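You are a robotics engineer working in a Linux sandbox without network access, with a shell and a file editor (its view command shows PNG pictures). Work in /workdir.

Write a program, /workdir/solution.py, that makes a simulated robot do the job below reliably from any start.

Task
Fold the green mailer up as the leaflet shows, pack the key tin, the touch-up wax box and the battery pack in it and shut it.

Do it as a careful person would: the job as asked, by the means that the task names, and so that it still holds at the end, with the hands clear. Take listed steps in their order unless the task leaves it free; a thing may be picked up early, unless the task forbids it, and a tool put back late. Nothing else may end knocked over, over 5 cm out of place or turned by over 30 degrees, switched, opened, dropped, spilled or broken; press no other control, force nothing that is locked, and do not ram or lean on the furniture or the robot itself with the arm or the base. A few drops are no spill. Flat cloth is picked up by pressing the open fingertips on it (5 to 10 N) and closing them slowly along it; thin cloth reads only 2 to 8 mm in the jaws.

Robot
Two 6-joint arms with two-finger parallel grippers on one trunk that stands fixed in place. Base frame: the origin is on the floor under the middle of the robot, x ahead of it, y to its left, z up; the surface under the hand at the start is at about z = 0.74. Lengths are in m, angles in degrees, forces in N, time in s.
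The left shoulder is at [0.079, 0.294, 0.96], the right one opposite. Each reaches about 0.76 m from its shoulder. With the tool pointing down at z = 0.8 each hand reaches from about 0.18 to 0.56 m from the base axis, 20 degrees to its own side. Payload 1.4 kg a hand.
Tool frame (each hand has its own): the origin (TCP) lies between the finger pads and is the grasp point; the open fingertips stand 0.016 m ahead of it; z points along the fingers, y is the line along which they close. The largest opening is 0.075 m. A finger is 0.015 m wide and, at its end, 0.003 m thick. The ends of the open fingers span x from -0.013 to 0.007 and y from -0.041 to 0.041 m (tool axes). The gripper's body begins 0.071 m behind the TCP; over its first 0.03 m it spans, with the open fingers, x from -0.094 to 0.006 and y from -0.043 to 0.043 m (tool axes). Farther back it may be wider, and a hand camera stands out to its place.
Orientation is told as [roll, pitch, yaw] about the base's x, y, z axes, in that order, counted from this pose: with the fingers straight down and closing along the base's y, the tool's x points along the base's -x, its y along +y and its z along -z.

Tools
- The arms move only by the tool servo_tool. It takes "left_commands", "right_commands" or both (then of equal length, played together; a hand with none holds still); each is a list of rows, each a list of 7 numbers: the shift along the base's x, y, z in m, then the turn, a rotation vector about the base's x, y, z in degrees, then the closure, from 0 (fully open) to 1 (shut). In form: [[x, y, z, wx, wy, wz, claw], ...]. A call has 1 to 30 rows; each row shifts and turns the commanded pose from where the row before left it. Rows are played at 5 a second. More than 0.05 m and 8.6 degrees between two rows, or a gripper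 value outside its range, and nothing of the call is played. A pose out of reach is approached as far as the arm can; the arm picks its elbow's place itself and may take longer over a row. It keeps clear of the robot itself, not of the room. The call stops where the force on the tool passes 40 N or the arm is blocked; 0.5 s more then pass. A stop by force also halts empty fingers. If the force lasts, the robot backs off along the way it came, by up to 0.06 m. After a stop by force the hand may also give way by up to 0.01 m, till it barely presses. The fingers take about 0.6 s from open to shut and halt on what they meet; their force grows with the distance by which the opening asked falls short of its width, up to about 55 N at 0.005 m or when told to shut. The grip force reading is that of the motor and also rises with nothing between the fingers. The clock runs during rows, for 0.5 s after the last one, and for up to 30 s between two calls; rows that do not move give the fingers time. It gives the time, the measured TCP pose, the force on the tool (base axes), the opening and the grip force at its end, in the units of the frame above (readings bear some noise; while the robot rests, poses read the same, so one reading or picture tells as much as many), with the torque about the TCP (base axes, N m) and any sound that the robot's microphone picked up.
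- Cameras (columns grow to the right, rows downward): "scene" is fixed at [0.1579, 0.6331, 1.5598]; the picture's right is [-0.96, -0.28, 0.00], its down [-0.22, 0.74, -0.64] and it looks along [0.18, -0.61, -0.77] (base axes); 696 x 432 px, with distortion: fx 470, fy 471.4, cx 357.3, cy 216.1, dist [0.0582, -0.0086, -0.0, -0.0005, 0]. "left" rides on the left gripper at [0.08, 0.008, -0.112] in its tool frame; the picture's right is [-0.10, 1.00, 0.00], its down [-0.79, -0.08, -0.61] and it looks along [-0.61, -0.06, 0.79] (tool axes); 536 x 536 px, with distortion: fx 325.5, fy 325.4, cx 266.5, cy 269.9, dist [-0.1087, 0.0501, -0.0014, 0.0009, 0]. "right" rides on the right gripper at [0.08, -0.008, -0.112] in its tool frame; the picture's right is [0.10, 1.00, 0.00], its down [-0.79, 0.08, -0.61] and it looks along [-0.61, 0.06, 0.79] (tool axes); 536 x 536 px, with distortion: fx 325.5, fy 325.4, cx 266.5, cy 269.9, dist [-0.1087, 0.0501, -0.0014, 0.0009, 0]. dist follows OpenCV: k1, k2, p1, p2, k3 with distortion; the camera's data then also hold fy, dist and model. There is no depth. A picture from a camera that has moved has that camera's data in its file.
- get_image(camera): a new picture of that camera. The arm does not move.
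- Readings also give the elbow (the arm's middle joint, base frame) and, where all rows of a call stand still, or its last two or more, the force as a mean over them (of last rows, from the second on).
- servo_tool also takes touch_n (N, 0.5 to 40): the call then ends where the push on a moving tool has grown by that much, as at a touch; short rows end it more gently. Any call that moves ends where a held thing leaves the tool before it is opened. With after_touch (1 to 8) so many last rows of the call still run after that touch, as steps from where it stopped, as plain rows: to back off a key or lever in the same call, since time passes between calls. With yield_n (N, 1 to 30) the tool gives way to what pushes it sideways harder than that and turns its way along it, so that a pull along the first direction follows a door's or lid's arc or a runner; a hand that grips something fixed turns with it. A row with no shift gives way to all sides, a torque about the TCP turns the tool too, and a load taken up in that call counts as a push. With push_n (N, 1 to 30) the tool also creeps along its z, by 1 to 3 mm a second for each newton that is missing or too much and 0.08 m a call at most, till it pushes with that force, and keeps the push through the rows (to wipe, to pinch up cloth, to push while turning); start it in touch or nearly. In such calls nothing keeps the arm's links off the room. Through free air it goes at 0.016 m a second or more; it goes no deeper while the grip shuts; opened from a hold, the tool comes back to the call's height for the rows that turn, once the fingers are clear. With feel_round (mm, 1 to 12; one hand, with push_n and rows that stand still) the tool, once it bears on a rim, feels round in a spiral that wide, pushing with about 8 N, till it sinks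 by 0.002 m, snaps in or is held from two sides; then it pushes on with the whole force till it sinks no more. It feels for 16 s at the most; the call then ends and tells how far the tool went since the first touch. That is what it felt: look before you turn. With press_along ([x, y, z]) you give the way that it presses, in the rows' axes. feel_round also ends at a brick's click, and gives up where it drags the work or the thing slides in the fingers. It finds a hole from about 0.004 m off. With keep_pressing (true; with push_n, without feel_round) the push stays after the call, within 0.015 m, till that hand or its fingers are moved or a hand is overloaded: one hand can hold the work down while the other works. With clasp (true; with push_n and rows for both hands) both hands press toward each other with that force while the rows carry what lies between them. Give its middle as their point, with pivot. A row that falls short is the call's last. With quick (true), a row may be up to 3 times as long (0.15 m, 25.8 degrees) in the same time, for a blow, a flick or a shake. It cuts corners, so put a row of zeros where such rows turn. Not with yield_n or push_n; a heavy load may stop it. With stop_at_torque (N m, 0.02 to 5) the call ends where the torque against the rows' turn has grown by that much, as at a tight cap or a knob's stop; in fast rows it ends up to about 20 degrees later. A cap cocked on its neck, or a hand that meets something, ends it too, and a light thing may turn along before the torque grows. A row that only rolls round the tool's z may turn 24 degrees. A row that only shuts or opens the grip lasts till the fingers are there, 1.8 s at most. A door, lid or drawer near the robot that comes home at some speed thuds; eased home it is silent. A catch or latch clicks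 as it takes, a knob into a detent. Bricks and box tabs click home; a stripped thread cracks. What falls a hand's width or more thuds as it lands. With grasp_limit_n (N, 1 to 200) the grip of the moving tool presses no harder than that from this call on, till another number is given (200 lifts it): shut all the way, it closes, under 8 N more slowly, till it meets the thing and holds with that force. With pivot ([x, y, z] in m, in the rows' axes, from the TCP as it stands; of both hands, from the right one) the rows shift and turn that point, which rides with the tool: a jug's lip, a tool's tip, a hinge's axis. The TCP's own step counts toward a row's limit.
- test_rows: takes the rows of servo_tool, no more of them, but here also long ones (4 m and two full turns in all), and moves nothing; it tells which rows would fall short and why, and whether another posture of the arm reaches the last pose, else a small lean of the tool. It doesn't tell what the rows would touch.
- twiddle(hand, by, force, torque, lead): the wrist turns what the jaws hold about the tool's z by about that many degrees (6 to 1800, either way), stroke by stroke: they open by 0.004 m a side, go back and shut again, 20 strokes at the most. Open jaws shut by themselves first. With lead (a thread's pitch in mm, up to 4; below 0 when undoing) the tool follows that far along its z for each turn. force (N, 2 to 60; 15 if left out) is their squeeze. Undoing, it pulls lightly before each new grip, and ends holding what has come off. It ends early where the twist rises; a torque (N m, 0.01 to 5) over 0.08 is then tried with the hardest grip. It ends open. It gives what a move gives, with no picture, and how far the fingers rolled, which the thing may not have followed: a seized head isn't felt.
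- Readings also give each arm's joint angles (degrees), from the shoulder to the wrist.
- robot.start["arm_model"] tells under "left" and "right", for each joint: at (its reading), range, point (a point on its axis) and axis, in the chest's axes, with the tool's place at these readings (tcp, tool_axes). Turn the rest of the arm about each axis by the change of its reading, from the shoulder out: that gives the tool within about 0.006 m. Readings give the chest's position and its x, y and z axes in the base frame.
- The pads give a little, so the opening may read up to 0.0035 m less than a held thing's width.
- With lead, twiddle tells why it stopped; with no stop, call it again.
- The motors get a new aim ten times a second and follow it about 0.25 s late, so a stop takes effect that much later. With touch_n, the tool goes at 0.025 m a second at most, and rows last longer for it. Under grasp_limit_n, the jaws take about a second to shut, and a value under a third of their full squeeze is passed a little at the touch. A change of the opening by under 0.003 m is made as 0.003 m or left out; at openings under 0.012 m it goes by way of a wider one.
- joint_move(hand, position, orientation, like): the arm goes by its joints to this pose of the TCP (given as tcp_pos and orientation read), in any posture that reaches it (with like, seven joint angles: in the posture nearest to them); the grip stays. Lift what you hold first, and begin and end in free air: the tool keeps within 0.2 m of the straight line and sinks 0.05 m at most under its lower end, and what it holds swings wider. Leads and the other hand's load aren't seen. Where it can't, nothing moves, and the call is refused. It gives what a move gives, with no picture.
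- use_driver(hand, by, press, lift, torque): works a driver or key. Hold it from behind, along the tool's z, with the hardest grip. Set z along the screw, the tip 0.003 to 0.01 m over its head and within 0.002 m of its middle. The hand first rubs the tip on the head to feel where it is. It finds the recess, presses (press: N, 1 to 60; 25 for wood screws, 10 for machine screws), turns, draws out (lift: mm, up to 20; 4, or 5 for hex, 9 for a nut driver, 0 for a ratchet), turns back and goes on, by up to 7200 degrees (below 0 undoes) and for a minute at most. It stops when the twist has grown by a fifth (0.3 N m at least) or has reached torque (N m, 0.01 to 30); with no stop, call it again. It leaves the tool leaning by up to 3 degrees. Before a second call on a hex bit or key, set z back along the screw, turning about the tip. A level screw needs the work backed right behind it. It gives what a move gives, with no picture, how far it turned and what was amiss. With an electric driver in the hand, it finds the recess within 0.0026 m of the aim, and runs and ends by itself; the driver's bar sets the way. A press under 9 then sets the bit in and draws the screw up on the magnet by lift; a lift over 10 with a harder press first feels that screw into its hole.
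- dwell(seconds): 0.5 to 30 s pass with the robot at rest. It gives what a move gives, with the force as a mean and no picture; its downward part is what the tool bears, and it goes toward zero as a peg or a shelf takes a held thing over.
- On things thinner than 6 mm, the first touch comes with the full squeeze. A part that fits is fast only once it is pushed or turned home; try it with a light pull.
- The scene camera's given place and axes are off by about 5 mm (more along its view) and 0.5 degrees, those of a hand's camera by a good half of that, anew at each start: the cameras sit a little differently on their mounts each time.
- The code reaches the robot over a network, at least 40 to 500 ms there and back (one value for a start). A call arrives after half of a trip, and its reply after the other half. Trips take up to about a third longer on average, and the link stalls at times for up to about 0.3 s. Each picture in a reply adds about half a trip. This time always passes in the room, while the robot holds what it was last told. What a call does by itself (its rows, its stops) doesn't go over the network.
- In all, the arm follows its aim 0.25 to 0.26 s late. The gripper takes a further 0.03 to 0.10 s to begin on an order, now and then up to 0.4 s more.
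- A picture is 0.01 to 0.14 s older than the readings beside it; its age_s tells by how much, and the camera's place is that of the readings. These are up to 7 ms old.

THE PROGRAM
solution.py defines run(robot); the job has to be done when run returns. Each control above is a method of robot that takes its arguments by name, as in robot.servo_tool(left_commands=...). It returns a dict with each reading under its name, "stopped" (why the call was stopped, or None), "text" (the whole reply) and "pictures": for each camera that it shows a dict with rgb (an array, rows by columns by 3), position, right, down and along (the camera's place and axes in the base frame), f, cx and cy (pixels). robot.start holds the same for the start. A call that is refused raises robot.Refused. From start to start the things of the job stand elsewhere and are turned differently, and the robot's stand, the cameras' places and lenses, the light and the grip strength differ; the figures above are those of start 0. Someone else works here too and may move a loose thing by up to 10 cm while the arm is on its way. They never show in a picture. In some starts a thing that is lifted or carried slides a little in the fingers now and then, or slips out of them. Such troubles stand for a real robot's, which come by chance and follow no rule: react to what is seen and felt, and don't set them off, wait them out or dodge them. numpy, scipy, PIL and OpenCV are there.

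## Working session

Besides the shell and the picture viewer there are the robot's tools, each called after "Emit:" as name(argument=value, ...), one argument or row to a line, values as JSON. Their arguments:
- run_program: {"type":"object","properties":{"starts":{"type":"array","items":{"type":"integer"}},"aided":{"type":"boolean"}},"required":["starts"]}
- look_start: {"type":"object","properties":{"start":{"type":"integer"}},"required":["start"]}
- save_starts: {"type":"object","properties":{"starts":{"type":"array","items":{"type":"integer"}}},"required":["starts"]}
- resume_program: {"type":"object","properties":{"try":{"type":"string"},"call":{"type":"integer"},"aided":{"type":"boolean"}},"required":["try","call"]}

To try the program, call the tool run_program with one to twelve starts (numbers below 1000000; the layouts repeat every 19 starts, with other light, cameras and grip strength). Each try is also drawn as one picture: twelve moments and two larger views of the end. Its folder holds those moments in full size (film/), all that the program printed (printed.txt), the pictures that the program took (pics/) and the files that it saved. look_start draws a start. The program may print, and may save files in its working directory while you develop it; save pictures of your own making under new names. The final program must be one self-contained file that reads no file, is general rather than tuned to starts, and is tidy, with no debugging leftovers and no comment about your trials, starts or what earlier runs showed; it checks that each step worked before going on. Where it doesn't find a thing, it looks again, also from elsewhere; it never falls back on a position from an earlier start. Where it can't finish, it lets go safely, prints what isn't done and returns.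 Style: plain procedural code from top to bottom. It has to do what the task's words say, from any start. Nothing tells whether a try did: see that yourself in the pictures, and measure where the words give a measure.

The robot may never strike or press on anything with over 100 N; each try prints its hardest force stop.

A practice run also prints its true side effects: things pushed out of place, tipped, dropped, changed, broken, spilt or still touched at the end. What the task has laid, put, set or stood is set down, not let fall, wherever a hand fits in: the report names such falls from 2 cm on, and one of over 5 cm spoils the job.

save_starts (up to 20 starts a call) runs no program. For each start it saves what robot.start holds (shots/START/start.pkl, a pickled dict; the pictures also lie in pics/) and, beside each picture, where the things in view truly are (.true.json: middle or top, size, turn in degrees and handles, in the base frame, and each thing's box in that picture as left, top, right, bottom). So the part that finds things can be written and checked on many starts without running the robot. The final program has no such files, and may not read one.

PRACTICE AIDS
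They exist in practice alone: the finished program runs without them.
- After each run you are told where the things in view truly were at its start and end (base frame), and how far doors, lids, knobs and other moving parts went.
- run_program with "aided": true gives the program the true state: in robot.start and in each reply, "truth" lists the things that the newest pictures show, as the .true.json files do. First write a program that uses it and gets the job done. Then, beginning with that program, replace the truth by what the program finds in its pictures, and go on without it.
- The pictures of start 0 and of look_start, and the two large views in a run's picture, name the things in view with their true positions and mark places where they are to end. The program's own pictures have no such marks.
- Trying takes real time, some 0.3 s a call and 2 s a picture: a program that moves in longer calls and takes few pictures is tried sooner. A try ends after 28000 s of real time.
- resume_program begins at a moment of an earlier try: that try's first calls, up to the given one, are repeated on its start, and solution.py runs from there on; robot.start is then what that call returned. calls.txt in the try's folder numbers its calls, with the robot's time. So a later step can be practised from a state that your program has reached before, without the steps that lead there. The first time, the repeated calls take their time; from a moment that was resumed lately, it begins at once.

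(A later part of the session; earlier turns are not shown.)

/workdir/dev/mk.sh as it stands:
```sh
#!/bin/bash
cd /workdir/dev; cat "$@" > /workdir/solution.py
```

```bash
cd /workdir; grep -A34 'DONE bending the left' runs/085_start159/log.txt | cut -c1-150; echo; grep -A16 'DONE bending the left' runs/085_start165/log.txt | cut -c1-150; echo; sed -n 1,45p runs/085_start213/log.txt | grep -v '^ #' | cut -c1-150 | head -30
```

```text
== DONE bending the left side's end up t 168.4 call 118
 #25 l t172 168/199 d[1 0 0] box[308   3   2] T[302 3 2] 
   l t184 aim[-21.1 173.3 104.2] at[-25.  170.8 102.5] F[ 1. -0.  0.] gap2.9
  TRUE  front=2 Linn=51 Lout=6 Ltop=7 Rinn=29 Rtop=0 x=332 y=17 yaw=-6 tilt=19
   r t192 aim[128. -68. 140.] at[128.4 -69.  137.3] F[ 7. -1. -5.] gap0.0
  TRUE  back=3 Linn=57 Lout=8 Ltop=9 lid=2 Rwin=3 x=325 y=20 yaw=-10
 #26 l t198 71/84 d[32 -7 -3] box[341  28 -13] T[324 18 -13] tilt24 
raising the back wall: the mailer is not where it was
 #27 lrlr t210 35/856 FAIL d[0 0 0] box[341  28 -13] T[209 67 0] front=3 back=-1 Linn=32/28 Rinn=31/26
 #28 s t224 19/108 FAIL d[0 0 0] box[339  75  62] T[209 67 0] front=3 back=-1 Linn=32/28 Rinn=31/26
 #29 slr t229 52/458 FAIL d[0 0 0] box[338  81 -88] T[209 67 0] front=3 back=-1 Linn=32/28 Rinn=31/26
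 #30 slr t238 37/302 FAIL d[0 0 0] box[321  39 -39] T[209 67 0] front=3 back=-1 Linn=32/28 Rinn=31/26
 #31 slr t249 8/192 FAIL d[0 0 0] box[323  36 -40] T[209 67 0] front=3 back=-1 Linn=32/28 Rinn=31/26
 #32 slr t258 418/473 d[-13   4   8] box[216  66   1] T[209 67 0] front=3 back=-2 Linn=30 Rinn=30/26
 #33 lrlr t265 657/743 d[ 1 -2  1] box[216  66   1] T[209 67 0] front=3 back=-2 Linn=28 Rinn=30/26
== DONE bending the left side's end up t 264.9 call 159
 #34 l t271 157/197 d[2 0 0] box[216  67   1] T[209 67 0] front=3 Rinn=30/26
   l t285 aim[-21.1 173.3 104.2] at[-25.3 172.5 102.7] F[-4.  1.  0.] gap2.2
  TRUE  back=-1 Linn=53 lid=-0 Rinn=26 Rwin=1 x=336 y=17 yaw=-6 tilt=24
   r t292 aim[128. -68. 140.] at[126.7 -67.7 140.3] F[ 7.  0. -3.] gap0.0
  TRUE  back=2 Linn=56 Rwin=3 yaw=-8
 #35 l t299 9/71 FAIL d[0 0 0] box[378  26  -4] T[330 15 -12] tilt25 front=3
raising the back wall: the mailer is not where it was
 #36 lrlr t311 39/625 FAIL d[0 0 0] box[378  26  -4] T[210 65 0] front=3 back=-2/0 Linn=32/29 Rinn=30/25
 #37 s t325 12/107 FAIL d[0 0 0] box[335  57  54] T[210 65 0] front=3 back=-2 Linn=32/29 Rinn=30/25
 #38 slr t330 40/274 FAIL d[0 0 0] box[316 129  43] T[210 65 0] front=3 back=-2/0 Linn=32/29 Rinn=30/25
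 #39 slr t339 41/313 FAIL d[0 0 0] box[326  41 -37] T[210 65 0] front=3 back=-2/0 Linn=32/29 Rinn=30/25
 #40 slr t349 28/210 FAIL d[0 0 0] box[323  41 -37] T[210 65 0] front=3 back=-2/0 Linn=32/29 Rinn=30/25
 #41 slr t358 421/463 d[-15   4   8] box[216  64   1] T[210 65 0] front=3 back=-2/0 Linn=29 Rinn=29/25
 #42 lrlr t365 655/742 d[ 0 -1  1] box[217  64   0] T[210 65 0] front=3 back=-2/0 Linn=28 Rinn=29/25
== DONE bending the left side's end up t 364.6 call 200
 #43 l t370 153/198 d[ 2 -1  1] box[216  64   1] T[210 65 0] front=3 Rinn=29/25
   l t384 aim[-21.1 173.3 104.2] at[-26.2 171.2 103. ] F[-4.  2.  2.] gap2.2
  TRUE  back=-1 front=6 Linn=59 Lout=-2 x=354 y=12 yaw=-1 tilt=33
   r t392 aim[128. -68. 140.] at[128.7 -68.8 138.7] F[ 3. -0. -2.] gap0.0
  TRUE  Lout=-0 Rwin=1 x=356 y=10
 #44 l t398 30/71 d[2 2 1] box[374  18  -7] T[352 11 -9] tilt26 front=26/2 Lfe=-1/3
   l t402 aim[-111.7   44.8   -9. ] at[-84.2  33.5   2.5] F[ 0. -0. 18.] gap0.0
  TRUE  back=8 front=34 Linn=30 Lout=2 Ltop=1 lid=3 Rwin=10 x=365 y=12 tilt=35
   r t407 aim[-34.4 -68.  235.1] at[-28.7 -68.4 235.8] F[ 1.  1. -3.] gap0.0
  TRUE  front=83 lid=5 Rwin=13 x=322 tilt=83
  TRUE  back=1 front=38 lid=1 Rwin=2 x=361 tilt=37
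   l t417 aim[-61.   67.9 -21.6] at[-17.6  48.7   1.6] F[ 0. -1. 15.] gap0.0
  106 r t420 aim[ 16.8 -60.2 116.8] at[ 26.3 -59.7 121.8] F[ 8. -1.  0.] gap0.0
  TRUE  back=106 front=33 Rwin=8 flap=-5 x=369 yaw=-7 tilt=0
 #45 l t425 87/104 d[7 6 0] box[375  15  -6] T[368 12 -7] Rwin=6
 #46 l t429 119/141 d[1 0 0] box[374  14  -7] T[367 13 -8] 
   l t439 aim[ 23.3 193.3  -5.2] at[ 19.2 166.1  22.7] F[ 4.  4. 30.] gap3.2
  TRUE  back=52 Linn=59 Lout=-0 Ltop=-1 flap=-1 x=359 y=-7 yaw=-9
 !! 445.9 stopped in row 30 (right hand): the force on the tool passed its limit {}
  153 r t446 aim[  1.  -60.2  37.1] at[  1.  -60.2  37.1] F[ 1. -2.  9.] gap0.0
  TRUE  back=144 Lbe=-18 Linn=54 Ltop=5 Rbe=-18 x=354
 #47 lrlr t466 810/1044 d[ 1 25  0] box[388  -5   4] T[382 -7 3] front=33 back=72 lid=-0 Lbe=-6 Linn=28 Rwin=3/7
== DONE raising the back wall t 466.4 call 249
 #48 r t473 130/152 d[-1  0  1] box[388  -5   4] T[382 -7 3] Rinn=29/25 Rwin=4/7
   r t476 aim[-21.9 -84.8 -25.5] at[ 12.3 -63.3  -3.1] F[-4. -1. 26.] gap0.0
 #49 l t479 90/99 d[-1  1  0] box[388  -5   4] T[382 -7 3] 
  163 l t486 aim[-17.3  68.6   8.2] at[-6.2 47.  22.7] F[-12.   5.  26.] gap29.9
  TRUE  back=70 front=150 Lbe=-6 Lfe=-34 Ltop=0 Rbe=-6 Rfe=-34 x=393 y=-3 yaw=-3
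  171 l t487 aim[-24.8  79.4  -3.6] at[-3.4 47.7 15.4] F[-7.  0. 23.] gap29.9
  TRUE  front=160 Lfe=-74 Rfe=-70
 #50 lrlr t498 851/1042 d[-23  -8   0] box[399  -1  -2] T[392 -4 -3] front=80 Lfe=-34 Rfe=-34
== DONE raising the front wall t 497.5 call 266
 #51 l t505 100/121 d[-1  0 -1] box[399  -1  -2] T[392 -4 -3] 
   l t511 aim[-66.2  42.   42.8] at[-63.5  43.9  38. ] F[ 3. -3.  1.] gap2.7

== DONE bending the left side's end up t 145.0 call 96
 #28 l t149 176/195 d[1 0 1] box[418  53  -7] T[430 42 -8] 
   l t156 aim[-21.1 173.3 104.2] at[-23.6 171.5 102.6] F[4. 1. 1.] gap2.1
  TRUE  Linn=60 Lout=-4 Ltop=10 Rinn=26 Rtop=2 x=413 y=34 yaw=0 tilt=38
   r t164 aim[128. -68. 140.] at[128.6 -69.6 138.5] F[ 8. -0. -4.] gap0.0
  TRUE  Linn=56 Lout=-3 x=420 y=29 yaw=3
 #29 l t170 18/55 d[-7 -7 -2] box[413  60  -6] T[413 29 -7] tilt26 
   l t174 aim[-114.6   42.4   -9.4] at[-86.3  30.1   1.8] F[ 0. -2. 16.] gap0.0
  TRUE  back=6 front=36 Lfe=5 Linn=30 Lout=4 Ltop=2 Rwin=9 x=424 y=27 yaw=0 tilt=36
   r t178 aim[-34.4 -68.  235.1] at[-27.  -69.3 233.1] F[ 8.  0. -2.] gap0.0
  TRUE  front=80 Lfe=1 lid=6 Rwin=7 x=373 y=21 yaw=-7 tilt=80
  TRUE  back=1 front=36 Lout=1 lid=1 Rwin=2 x=410 y=16 tilt=36
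   l t188 aim[-64.   63.6 -22.3] at[-16.4  40.7   2.6] F[-0. -1. 20.] gap0.0
  110 r t192 aim[ 16.3 -60.1 116.2] at[ 19.6 -59.6 116.8] F[ 6.  1. -2.] gap0.0
  TRUE  back=99 front=25 lid=7 x=407 y=13 yaw=-17 tilt=0
 #30 l t196 77/122 d[ 4 30  0] box[396  27 -16] T[407 13 -17] front=32/25 back=44/48 Rwin=6/1
raising the back wall: the mailer is not where it was
--
== DONE bending the left side's end up t 209.9 call 132
 #32 l t216 129/160 d[ 3 -2 -1] box[391  21 -21] T[400 13 -22] 
 #33 lr t232 472/518 d[ 0 24  0] box[419  25   0] T[430 15 -1] 
 #34 l t243 100/110 d[ 20 -19   0] box[410  41   4] T[424 32 3] 
   l t253 aim[ 21.9 194.1  -4.7] at[ 18.4 161.5  25.7] F[-1.  3. 30.] gap2.4
  TRUE  back=42 Linn=59 Ltop=-1 lid=0 x=415 y=1 yaw=2
  164 r t262 aim[ -0.5 -86.2  -7.7] at[ -1.9 -66.7  24.8] F[ 0. -9. 29.] gap0.0
  TRUE  back=148 Lbe=-24 Rbe=-24
 #35 lrlr t282 878/1054 d[ 8 28  1] box[411  19   3] T[421 9 3] front=26 back=75 Linn=31
== DONE raising the back wall t 282.0 call 165
 #36 r t289 133/164 d[-1 -1  0] box[411  19   3] T[421 9 3] Rinn=30/26
   r t292 aim[-22.6 -86.5 -28.7] at[ 14.5 -62.9  -4.1] F[-2. -2. 25.] gap0.0
 #37 l t294 75/78 d[0 0 0] box[411  19   3] T[421 9 3] Rinn=30/26
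  158 l t303 aim[-16.9  66.3   9.3] at[-1.9 44.3 30.4] F[-5.  2. 15.] gap30.0
  TRUE  back=73 front=145 Lbe=-10 Lfe=-23 Ltop=2 Rbe=-10 Rfe=-23 x=433 y=14 yaw=-4
  164 l t304 aim[-24.9  76.1  -2.5] at[-0.2 46.  23.7] F[-2. -2. 15.] gap29.7
  TRUE  front=153 Lfe=-48 Rfe=-48

    key [386 265  -6] 0.97 0.64 [389 256  -6]
    tou [ 566 -230  -21] 0.53 0.94 [ 561 -239  -22]
    tou [ 567 -230  -21] 0.53 0.94 [ 561 -239  -22]
    bat [561 -98 -52] 0.98 [ 558 -108  126]
    key [385 268  -5] 0.99 0.78 [389 256  -6]
   l t47 aim[210.2 271.9   6.5] at[209.1 272.7   7.7] F[ 0.  0. -1.] gap41.5
 !! 48.8 stopped in row 3 (left hand): the held thing left the tool; the comman {}
making room for the blank: the key tin is not held
    key [382 271  -9] 0.97 0.62 0.86 0.63 [386 263 -10]
    tou [ 566 -231  -22] 0.54 0.60 0.59 0.94 [ 561 -239  -22]
    tou [ 566 -231  -21] 0.53 0.60 0.49 0.94 [ 561 -239  -22]
    bat [561 -98 -53] 0.98 [ 558 -108  126]
    key [382 274  -9] 1.00 0.57 0.91 0.77 [386 263 -10]
   l t63 aim[208.4 278.6   6.5] at[209.  278.2   5.9] F[-0.  0. -1.] gap41.5
    key [377 354   1] 1.00 0.57 0.81 0.77 [383 342  -1]
    bat [561 -96 -53] 0.65 [ 558 -108  126]
   r t77 aim[ 286.  -125.     6.5] at[ 286.  -123.     7.1] F[7. 3. 1.] gap29.6
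 !! 78.9 stopped in row 3 (right hand): the held thing left the tool; the comma {}
making room for the blank: the battery pack is not held
 !! 83.5 None {'right hand out of reach, approached as far as the arm can': 'row 8 (row 8: joint 4 at its end (1 is at the shoulder); short by 0.01 m 
    key [378 351   0] 0.98 0.65 0.78 0.64 [383 342  -1]
    tou [ 566 -230  -21] 0.54 0.60 0.58 0.94 [ 561 -239  -22]
    tou [ 566 -231  -22] 0.54 0.60 0.48 0.94 [ 561 -239  -22]
    bat [558 -95 -54] 0.97 0.79 0.78 [ 555 -106  126]
    bat [560 -98 -54] 1.00 1.00 0.99 [ 555 -106  126]
   r t98 aim[ 218.5 -161.5    5. ] at[ 253.1 -151.3   17.8] F[ 6.  3. 12.] gap0.0
    bat [ 508 -158   33] 1.00 0.99 1.00 [ 525 -145  126]
    bat [ 527 -133  -52] 0.68 0.55 0.47 [ 525 -145  126]
   r t108 aim[ 243.8 -152.2    6.5] at[ 244.1 -151.4    7.1] F[6. 1. 2.] gap29.6
    bat [ 500 -280    1] 0.77 0.64 0.65 [ 496 -287  178]
```

```bash
cd /workdir/src; ls -la; wc -l *.py; cat mk.sh
```

```text
total 160
drwxr-xr-x  2 agent agent  4096 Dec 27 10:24 .
drwxr-xr-x 11 agent agent  4096 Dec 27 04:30 ..
-rw-r--r--  1 agent agent  4343 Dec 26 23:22 a_kin.py
-rw-r--r--  1 agent agent  6424 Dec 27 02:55 b_model.py
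-rw-r--r--  1 agent agent 13083 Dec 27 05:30 c_vision.py
-rw-r--r--  1 agent agent  8954 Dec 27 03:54 d_motion.py
-rwxr-xr-x  1 agent agent   346 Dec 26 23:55 dall.sh
-rw-r--r--  1 agent agent  9540 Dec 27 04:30 dry.py
-rw-r--r--  1 agent agent  1848 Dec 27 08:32 dry_hooks.py
-rw-r--r--  1 agent agent   148 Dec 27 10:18 e9.py
-rw-r--r--  1 agent agent 11707 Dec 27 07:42 e_find.py
-rw-r--r--  1 agent agent 19486 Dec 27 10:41 f_fold.py
-rw-r--r--  1 agent agent  9669 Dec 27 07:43 g_pack.py
-rw-r--r--  1 agent agent  1011 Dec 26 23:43 geo.py
-rw-r--r--  1 agent agent  7884 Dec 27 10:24 h_close.py
-rwxr-xr-x  1 agent agent   383 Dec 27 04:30 mk.sh
-rw-r--r--  1 agent agent  1227 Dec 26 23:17 t1.py
-rw-r--r--  1 agent agent  1093 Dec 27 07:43 t9.py
-rw-r--r--  1 agent agent  6127 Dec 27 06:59 x_dev.py
-rw-r--r--  1 agent agent  7201 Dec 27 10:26 z_run.py
   126 a_kin.py
   165 b_model.py
   264 c_vision.py
   214 d_motion.py
   137 dry.py
    41 dry_hooks.py
     4 e9.py
   233 e_find.py
   494 f_fold.py
   229 g_pack.py
    17 geo.py
   191 h_close.py
    21 t1.py
    17 t9.py
    89 x_dev.py
   194 z_run.py
  2436 total
#!/bin/bash
# mk.sh experiment.py : development build;  mk.sh : final build
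cd /workdir/src
if [ -n "$1" ]; then cat [a-w]_*.py x_dev.py "$@" > /workdir/solution.py
else cat [a-w]_*.py z_run.py | grep -v -E '^\s*(say|peek|note|stage)\(' > /workdir/solution.py; python3 -m py_compile /workdir/solution.py; grep -n -E '\b(say|peek|note|stage|DEV|save|load)\b' /workdir/solution.py; fi
```

```bash
cd /workdir/src; cat f_fold.py
```

```text
# ---------------------------------------------------------------- folding

PALM = vec(6, 0, -71)


def spot(h, x, y, z):
    """A point for the left hand, as it is for the left hand or mirrored for the right one."""
    return vec(x, y * SIDE[h], z)


def slide(h, points, R, tip=TIP, step=30.0):
    glide(h, [at(point, R, tip) for point in points], step)


def hover(h, point, R):
    """Brings the shut fingers over a point of the mailer. Gives the tool axes, leaned as far as the arm needs."""
    R = mailer_frame()[1].T @ leaned(h, at(point, R))[1]
    swing(h, at(point + vec(-30, 0, 95), R), 0)
    return R


def press(h, point, R, force):
    point = vec(*point[:2], CARD + 3)
    glide(h, [at(point + vec(-14, 0, 37), R), at(point + 9 * UP, R)]
          + [pushing(h, point, R, -UP * force * k) for k in (0, 0.15, 0.4, 0.7, 1)], 20)
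    say(h)
    if tip_place(h)[2] > 22:
        raise Trouble("the %s hand could not press the mailer down" % h)
    may_have_moved(3, 1)


def hold(h, point, R, force=22.0):
    """Presses the mailer onto the table with the shut fingers."""
    R = hover(h, point, R)
    confirm(h)
    press(h, point, R, force)
    return R


def ease_off(h, *shifts):
    """Takes the push off the tool and moves it on by these shifts in the mailer's frame."""
    p, R = true_pose(h)
    glide(h, [(p, R)] + [(p + mailer_frame()[1] @ shift, R) for shift in shifts], 20)


def back_out(h, distance=90.0):
    p, R = true_pose(h)
    glide(h, [(p + 2 * UP, R), (p + 10 * UP - distance * R[:, 2], R)], 25)


def slide_blank(goal):
    """Slides the flat blank to the goal under the fingers of both hands, which lean the way that they go."""
    start, force = S.x[PLACE].copy(), 10
    points = {h: spot(h, np.clip(365 - (start[0] + goal[0]) / 2, -40, 95), 80, CARD + 3) for h in HANDS}
    ways = {h: unit(np.diff(placed(points[h][None], np.array([start, goal])), axis=0)[0, 0]) for h in HANDS}
    axes = {h: hold(h, points[h], turn(9 * np.cross(UP, ways[h] @ rz(start[2]))) @ upright(h, 0, 4), force) for h in HANDS}

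    def pose(h, ahead=0):
        return pushing(h, points[h] + ahead, axes[h], force * (0.55 * ways[h] @ mailer_frame()[1] - UP))

    poses = {h: [] for h in HANDS}
    for k in np.linspace(0, 1, 9)[1:]:
        S.x[PLACE] = start + (goal - start) * k
        for h in HANDS:
            poses[h].append(pose(h))
    if play({h: line(h, poses[h], 60) for h in HANDS}):
        say('left'); say('right')
        play({h: line(h, [pose(h, np.clip(points[h] - tip_place(h), -20, 20) * [1, 1, 0])], 5) for h in HANDS})
    say('left'); say('right')
    left, right = (tip_place(h) - points[h] for h in HANDS)
    S.x[PLACE] += *(mailer_frame()[1] @ (left + right) / 2)[:2], (right - left)[0] / 160 / RAD
    move({h: line(h, [true_pose(h), (true_pose(h)[0] + 70 * UP, true_pose(h)[1])]) for h in HANDS})
    may_have_moved(15, 5)


def pry(h, edge, out, length, R, finger, top, preload=25.0, gap=46.0):
    """Presses one pad against the edge of a flat panel and carries the edge up by friction, which leaves the
    panel standing open a little."""
    tip = pad(finger, gap)
    swing(h, at(edge + 8 * out + 60 * UP, R, tip), gap)
    slide(h, [edge + 8 * out + 14 * UP], R, tip)
    may_have_moved(1.5, 0.5)
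    confirm(h)
    slide(h, [edge + 5 * out + 5 * UP, edge + 5 * out - 4 * UP], R, tip, 5)
    say(h, tip)
    slide(h, [edge + out * (5 - (preload + 5) * k / 6) + UP * (k / 2 - 4) for k in range(1, 7)], R, tip)
    say(h, tip)
    path = [edge - out * preload + UP * z for z in np.arange(-0.3, 3.5, 0.7)]
    path += [edge + out * (length * (np.cos(a * RAD) - 1) - preload) + UP * length * np.sin(a * RAD)
             for a in np.linspace(6, top, 13)]
    slide(h, path, R, tip)
    say(h, tip); peek(h)
    ease_off(h, 0.6 * length * out - 0.1 * length * UP, 0.6 * length * out + 30 * UP)
    may_have_moved(5, 2)


def raise_handle(h):
    """Bends up the inner wall of one side, while the other hand holds the blank next to it."""
    swing(h, far_pose(h))
    hold(OTHER[h], spot(h, 16, 118, 0), sided(h, ry(-5) @ rx(40) @ DOWN), 15)
    pry(h, spot(h, 0, 229.6, 0), spot(h, 0, 1, 0), 65, sided(h, rx(-16) @ DOWN), SIDE[h], 65)
    expect(h + " top", 2, 2)
    expect(h + " inner", 31, 4)
    back_out(OTHER[h])


def take_handle(h):
    """Stands the inner wall upright between the jaws and grips it."""
    R, outer = sided(h, rx(-25) @ DOWN), pad(SIDE[h], OPENING)
    end = on_panel(h + " inner", spot(h, 0, 229.6, 0))
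    start = spot(h, 22, abs(end[1]) + 12, 0)
    swing(h, at(start + 80 * UP, R, outer), OPENING)
    confirm(h)
    slide(h, [start + 8 * UP], R, outer)
    glide(h, [(*at(spot(h, 22, y, z), R, pad(SIDE[h], gap)), gap) for y, z, gap in ((202, 9, 50), (178, 15, 10))], 8)
    set_gap(h, 0, grasp_limit_n=200)
    if S.reply[h + "_finger_gap"] < 0.001:
        raise Trouble("the side wall is not held")


def tilted(point, tilt, pivot=-122.0):
    """A point of the blank, when the blank is tilted up about a line across it."""
    return vec(pivot, 0, 0) + ry(-tilt) @ (point - vec(pivot, 0, 0))


def handle_pose(h, tilt, slope=65):
    """The hand's pose on the handle, for a tilt of the blank and a slope of the handle."""
    R = sided(h, rx(slope - 90) @ DOWN)
    return at(tilted(spot(h, 22, 166.5, 3) - 16 * R[:, 2], tilt), ry(-tilt) @ R)


def move_by_handle(h, goal, tilt):
    """Slides the mailer to the goal by the gripped wall and tilts its far end up on the way."""
    start, poses = S.x[PLACE].copy(), []
    for k in np.linspace(0.1, 1, 10):
        S.x[PLACE] = start + (goal - start) * k
        poses.append(handle_pose(h, tilt * k ** 0.6))
    glide(h, poses, 12)


def drop_handle(h, tilt):
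    p, R = handle_pose(h, tilt, 45)
    glide(h, [(p, R), (p, R, 20), (p - 15 * R[:, 2], R, 40), (p - 80 * R[:, 2], R)], 12)
    expect(h + " top", 2, 2)
    expect(h + " inner", 32, 3)


def fetch_blank(h, goal):
    take_handle(h)
    move_by_handle(h, goal, 0)
    drop_handle(h, 0)
    may_have_moved(10, 4)


def lid_axes(h, point, slope):
    """Tool axes with which the flat side of the shut fingers lies under the lid."""
    spin = max(min(slope - 90, 0), -np.interp(point[2], (55, 115), (5, 65)))
    yaw, aside = np.interp(abs(point[1]), (90, 180), (5, 22)), np.interp(slope, (90, 122, 145), (75, 58, 34))
    return sided(h, rz(yaw) @ rx(-aside) @ DOWN @ rz(spin))


def lid_pose(h, point, slope):
    return at(point, lid_axes(h, point, slope))


def polar(h, hinge, slope, radius, y):
    """A point at this slope and distance from a hinge across the blank."""
    return spot(h, hinge + radius * np.cos(slope * RAD), y, HALF_CARD + radius * np.sin(slope * RAD))


def across(h, back, aside):
    """Tool axes with the jaws closing along the mailer's x, leaning toward the robot and to the hand's side."""
    return sided(h, ry(-back) @ rx(-aside) @ rz(-90) @ DOWN)


def prop_lid(h, goal):
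    """Brings the blank to the goal and leaves it tilted, with its lid on the other hand's fingers."""
    o = OTHER[h]
    take_handle(h)
    move_by_handle(h, goal, 39)
    say(h); peek(h)
    if S.reply[h + "_finger_gap"] < 0.001:
        raise Trouble("the side wall is not held")
    swing(o, lid_pose(o, spot(o, 140, 182, 100), 90), 0)
    glide(o, [lid_pose(o, spot(o, x, y, z), 28) for x, y, z in ((142, 175, 72), (148, 68, 72), (135, 68, 115), (128, 68, 140))], 15)
    say(o); peek('scene')
    drop_handle(h, 32)
    S.x[PLACE] += -20, 0, -6 * SIDE[h]
    expect("base", 25, 2.5)
    may_have_moved(12, 4)


def crease_front(h):
    """Holds the front wall down while the other hand lifts all the rest."""
    o = OTHER[h]
    point = spot(h, -84, 30, 0)
    R = hover(h, point, across(h, 14, 12))
    confirm(h)
    expect("base", 0, 0)
    S.x[0] += 8
    press(h, point, R, 22)
    peek(h, 'scene')
    glide(o, [lid_pose(o, polar(o, -59, a, 235, 68), a + 10) for a in range(36, 85, 6)], 15)
    say(o); peek('scene')
    glide(o, [lid_pose(o, polar(o, -59, a, 235, 68), a + 10) for a in range(78, 29, -6)], 20)
    back_out(h, 80)
    peek('scene')


def crease_moment(angle, rest=0.0):
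    """What the crease of the front or back wall takes to be bent to an angle from where it rests, in N mm.
    Far over, the ears bear on the side walls and add to it."""
    return 10.5 * np.clip(angle - rest, 0, 20 + 0.38 * (angle - 20)) + np.interp(angle, (138, 150), (0, 250))


def press_base(h):
    """Presses the tilted base flat, which bends the back wall up over the other hand's fingers."""
    point = spot(h, -16, 45, 0)
    press(h, point, hover(h, point, across(h, 24, 20)), 22)
    may_have_moved(10, 3)
    expect("back", 52, 6)
    expect("front", 36, 4)
    expect("lid", 6, 4)
    expect(OTHER[h] + " wing", 10, 6)


def slope_of(h, hinge, tip=TIP):
    x, _, z = tip_place(h, tip)
    return np.arctan2(z - 7, x - hinge) / RAD


def sweep_lid(h, first, most, last):
    """Pushes the lid over the base from behind, and lets it come back. Far over, the fingers slide down
    to the back wall, which spares the lid's crease."""
    def pose(a, moment):
        radius = np.interp(a, (60, 105, 122, 138), (135, 120, 90, 52))
        point = polar(h, 59, a + np.interp(a, (118, 138), (3, -6)), radius, 60)
        way = ry(-a) @ vec(-np.interp(a, (110, 125, 139, 147), (0, 0.6, 0.6, 0.3)), 0, 1)
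        return pushing(h, point, lid_axes(h, point, a), way * moment / radius)

    done = push(h, [pose(a, crease_moment(a, first - 10)) for a in np.arange(most, first, -4)[::-1]], 14)
    say(h, tag=f'{slope_of(h, 59):.0f}'); peek('scene')
    if done and most > 140 and slope_of(h, 59) < most - 2:
        push(h, [pose(most, crease_moment(most) + 250)], 4)
        say(h, tag=f'{slope_of(h, 59):.0f}'); peek('scene')
    glide(h, [pose(a, 0.6 * crease_moment(a, 0.62 * (most - 20))) for a in np.arange(last, min(most, 138), 7)[::-1]], 20)


def press_handle(h):
    R = sided(h, rx(-25) @ DOWN)
    glide(h, [pushing(h, spot(h, 22, 166.5, 3) - 16 * R[:, 2], R, -UP * force) for force in (0, 8, 16, 24)], 12)


def start_back(h, goal):
    """Bends the back wall half way up, and leaves the other hand's fingers behind the lid."""
    prop_lid(h, goal + [8, 6 * SIDE[h], 2 * SIDE[h]])
    crease_front(h)
    press_base(h)
    sweep_lid(OTHER[h], angle("back"), 102, 42)
    expect("back", 51, 6)
    expect("lid", 2, 3)
    back_out(h, 80)
    may_have_moved(3, 1)
    confirm(h)


def fold_back(h, goal, most):
    """Sweeps the lid far over the base with the other hand, so that the back wall springs back to upright."""
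    o = OTHER[h]
    if angle("back") < 30:
        start_back(h, goal)
    else:
        if not near(goal, 35, 12):
            fetch_blank(h, goal)
            survey()
        behind = max(angle("back") - 20, 27)
        swing(o, lid_pose(o, polar(o, 59, behind, 135, 195), 90), 0)
        glide(o, [lid_pose(o, polar(o, 59, behind, 135, 60), behind)], 18)
    take_handle(h)
    press_handle(h)
    say(h); peek(h)
    sweep_lid(o, min(angle("back"), 60), most, 66)
    expect("back", 80, 5)
    expect("lid", 4, 6)
    expect(o + " wing", 3, 4)
    for side in HANDS:
        expect(side + " back ear", -12, 5)
    glide(o, [lid_pose(o, polar(o, 59, 62, 135, 195), 90)], 18)
    swing(o, far_pose(o))
    S.x[PLACE] += -10, -12 * SIDE[h], 0
    move_by_handle(h, goal + [0, 0, 5 * SIDE[h]], 0)
    drop_handle(h, 0)
    may_have_moved(12, 5)


def fold_front(h, force):
    """Sweeps the front wall far over the base, so that it springs back to upright."""
    o, start, R, tip = OTHER[h], angle("front"), across(h, 20, 33), pad(-SIDE[h], 30)

    def pose(a, moment, away=0.0):
        radius = 44
        point = polar(h, -59, 180 - a, radius, 42) if a > 70 else polar(h, -59, 180 - a, 63, 52) + 19 * R[:, 2]
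        normal = vec(np.sin(a * RAD), 0, np.cos(a * RAD))
        return pushing(h, point - normal * HALF_CARD - vec(away, 0, 0), R, normal * moment / radius, tip)

    hold(o, spot(o, 25, 55, 0), across(o, 16, 30), 25)
    p, axes = pose(start, 0, 14)
    swing(h, (p + 60 * UP, axes), 30)
    confirm(h)
    if push(h, [pose(start, 0, 14)] + [pose(a, crease_moment(a, start)) for a in np.linspace(start, 153, 21)], 12):
        say(h, tip, f'{180 - slope_of(h, -59, tip):.0f}'); peek(h)
        push(h, [pose(158, force * 44)], 4)
    expect("front", 80, 5)
    may_have_bent(4, "back")
    for side in HANDS:
        expect(side + " front ear", -20, 5)
    say(h, tip, f'{180 - slope_of(h, -59, tip):.0f}'); peek(h)
    p, axes = pose(72, 0, 6)
    glide(h, [pose(a, 0.6 * crease_moment(a, 90)) for a in np.linspace(145, 80, 8)] + [(p, axes), (p + 60 * UP, axes)], 14)
    may_have_moved(8, 3)
    back_out(o)


def front_grip(h, above=0.0):
    return at(on_panel("front", spot(h, -101 - above, 42, 0)), across(h, np.clip(90 - angle("front"), 5, 22), 25))


def shift_box(goal):
    """Slides the box to the goal by its standing front wall."""
    h = "left" if ease("left", front_grip("left")) > min(ease("right", front_grip("right")), 12) else "right"
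    swing(OTHER[h], far_pose(OTHER[h]))
    swing(h, front_grip(h, 75), 40)
    confirm(h)
    glide(h, [front_grip(h, 45), front_grip(h)], 20)
    set_gap(h, 0, grasp_limit_n=40)
    start, poses = S.x[PLACE].copy(), []
    for k in np.linspace(0, 1, 6):
        S.x[PLACE] = start + (goal - start) * k
        poses.append(front_grip(h))
    glide(h, poses, 12)
    say(h)
    let_go(h, 36, 70)
    may_have_moved(6, 2)


def upright(h, back=25.0, aside=0.0):
    """Tool axes with the jaws closing along the mailer's y, leaning away from the lid and to the hand's side."""
    return sided(h, rx(-aside) @ ry(-back) @ DOWN)


def is_locked(h):
    return angle(h + " outer") > 80


def fold_ears(h, most, enough):
    """Sweeps the two ears of one side far in, so that they spring back to about square. The finger's height
    keeps a loose wall short of upright meanwhile, or the ear would dig into the card below it."""
    loose = not is_locked(OTHER[h])
    for wall, s, back, aside in (("front", -1, 10, 36), ("back", 1, 20 if loose else 26, 51)):
        ear = "%s %s ear" % (h, wall)
        if angle(ear) >= enough:
            continue

        def pose(e, force, slope, radius=45.0, away=0.0):
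            angles = {ear: e, wall: slope}
            point, behind = (on_panel(ear, spot(h, s * 89, 95.1 + radius, -d - away), angles) for d in (7, 8))
            R = across(h, back, np.interp(e, (60, 115), (aside, 33)))
            return pushing(h, vec(*point[:2], max(point[2], 29)), R, (point - behind) * force)

        start, slope = min(angle(ear), 25), angle(wall)
        p, axes = pose(start, 0, slope, 75, 19 + 7 * s)
        swing(h, (p + 50 * UP, axes), 0)
        confirm(h)
        glide(h, [pose(start, 0, slope, 75, 19 + 7 * s), pose(start, 0, slope, 46, 18 + 5 * s)], 14)
        glide(h, [pose(e, np.interp(e - start, (0, 25), (0, 4)), np.interp(e, (20, 80), (87, 80)) if loose else slope)
                  for e in np.linspace(start, most, 15)], 12)
        say(h); peek(h)
        expect(ear, 75, 6)
        if loose:
            expect(wall, 73 - 5 * s, 6)
        p, axes = pose(62, 0, 84, 44, 6)
        glide(h, [pose(e, np.interp(e, (80, most), (0, 3)), 86) for e in np.linspace(most - 12, 72, 6)]
              + [(p, axes), (p + spot(h, -15, 20, 70), axes)], 14)
        may_have_moved(3, 1)
        peek(h)


def press_ear(h, wall):
    """Grips an ear and presses it down, which stands its wall upright. The jaws follow the ear's own direction,
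    or they would turn the whole box."""
    s, ear = 1 if wall == "back" else -1, "%s %s ear" % (h, wall)

    def pose(slope, force, back=0.0):
        angles = {wall: slope, ear: min(angle(ear), 79) if back else 79}
        R = sided(h, rz(-11 * s)) @ upright(h, 29 + s * (slope - 70) / 2, 4)
        return pushing(h, on_panel(ear, spot(h, s * 88, 139, 0), angles) - back * R[:, 2], R, -UP * force)

    start = angle(wall)
    glide(h, [(*pose(start, 0, 55), 60), pose(start, 0, 25), pose(start, 0)], 20)
    set_gap(h, 0, grasp_limit_n=30)
    if S.reply[h + "_finger_gap"] < 0.001:
        raise Trouble("the %s is not held" % ear)
    glide(h, [pose(a, force) for a, force in zip(np.linspace(start, 92, 5), (0, 3, 6, 9, 11))], 8)
    say(h); peek(h)


def let_go(h, gap=36.0, distance=50.0):
    p, R = true_pose(h)
    glide(h, [(p, R), (p, R, gap), (p, R), (p + distance * UP, R)], 25)


def roll_pose(h, y, z, roll, gap, inward=0.0, up=0.0):
    R = upright(h, np.interp(y, (100, 180), (42, 24)), roll)
    return (*pushing(h, spot(h, 18, y, z), R, spot(h, 0, -inward, up), pad(-SIDE[h], gap)), gap)


def raise_side(h):
    """Raises a side wall from under its outer crease and turns its inner half loosely over the ears."""
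    swing(h, roll_pose(h, 245, 75, 45, 0)[:2], 0)
    confirm(h)
    glide(h, [roll_pose(h, y, z, 45, 0) for y, z in ((243, 12), (190, 9), (178, 11))], 14)
    glide(h, [roll_pose(h, *row) for row in (
        (170, 30, 45, 0, 1, 1), (157, 51, 42, 0, 1, 1), (143, 67, 40, 20, 1, 1),
        (112, 86, 40, 60), (85, 98, 40, 75), (61, 99, 39, 75), (55, 84, 31, 62), (53, 66, 16, 54), (53, 58, 8, 50))], 8)
    expect(h + " outer", 50, 10)


def squeeze(h, force):
    """Changes the force of a grip. The gripper leaves small changes out, so it may have to open a little first."""
    set_gap(h, 0, grasp_limit_n=force)
    for wider in (4, 5, 6):
        if (S.reply[h + "_grasp_force"] > 22) != (force > 22):
            set_gap(h, S.reply[h + "_finger_gap"] * 1000 + wider)
            set_gap(h, 0, grasp_limit_n=force)


def lock_side(h):
    """Pinches the two halves of a side wall together and presses their ridge down with the gripper's palm,
    till the tabs click into their slots."""
    def palm(force):
        return push(h, [pushing(h, spot(h, -45, 95.5, 66), upright(h, 46), -UP * force, PALM)], 6)

    glide(h, [roll_pose(h, *row) for row in ((55, 48, 0, 46), (62, 38, 0, 39), (74, 31, 0, 28), (82, 28, 0, 22))], 5)
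    say(h); peek(h)
    for forces in ((0, 14, 24, 31, 37), (31, 37, 43), (31, 37, 43), (37, 43, 49)):
        squeeze(h, 200)
        say(h, tag='pinch'); peek(h)
        if S.reply[h + "_finger_gap"] < 0.0065:
            raise Trouble("the side wall has not come round its ears")
        squeeze(h, 7)
        for force in forces:
            if (S.clicks and force > 24) or not palm(force):
                break
            say(h, PALM); peek(h)
        if S.clicks:
            break
        palm(24)
    may_have_moved(4, 2)


def side_grip(h, force=0.0, above=0.0):
    return pushing(h, spot(h, 5, 95, 26 + above), upright(h, 28), -UP * force)


def hold_side(h):
    """Grips a locked side wall and presses it down."""
    swing(h, side_grip(h, above=80), 40)
    confirm(h)
    glide(h, [side_grip(h, above=55), side_grip(h)], 20)
    set_gap(h, 0, grasp_limit_n=40)
    glide(h, [side_grip(h, force) for force in (6, 14)], 10)


def roll_side(h):
    """Rolls a side wall over its ears and locks it. For the first side the other hand stands the end walls
    upright by their other ears; for the second the first side does."""
    o = OTHER[h]
    first = not is_locked(o)
    if first:
        hold(o, spot(o, 0, 40, 0), upright(o, 25, 5))
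    else:
        hold_side(o)
    raise_side(h)
    say(h); peek(h)
    if first:
        back_out(o, 100)
        press_ear(o, "front")
        let_go(o)
        press_ear(o, "back")
    lock_side(h)
    let_go(o, 36, 70)
    let_go(h, 36, 70)
```

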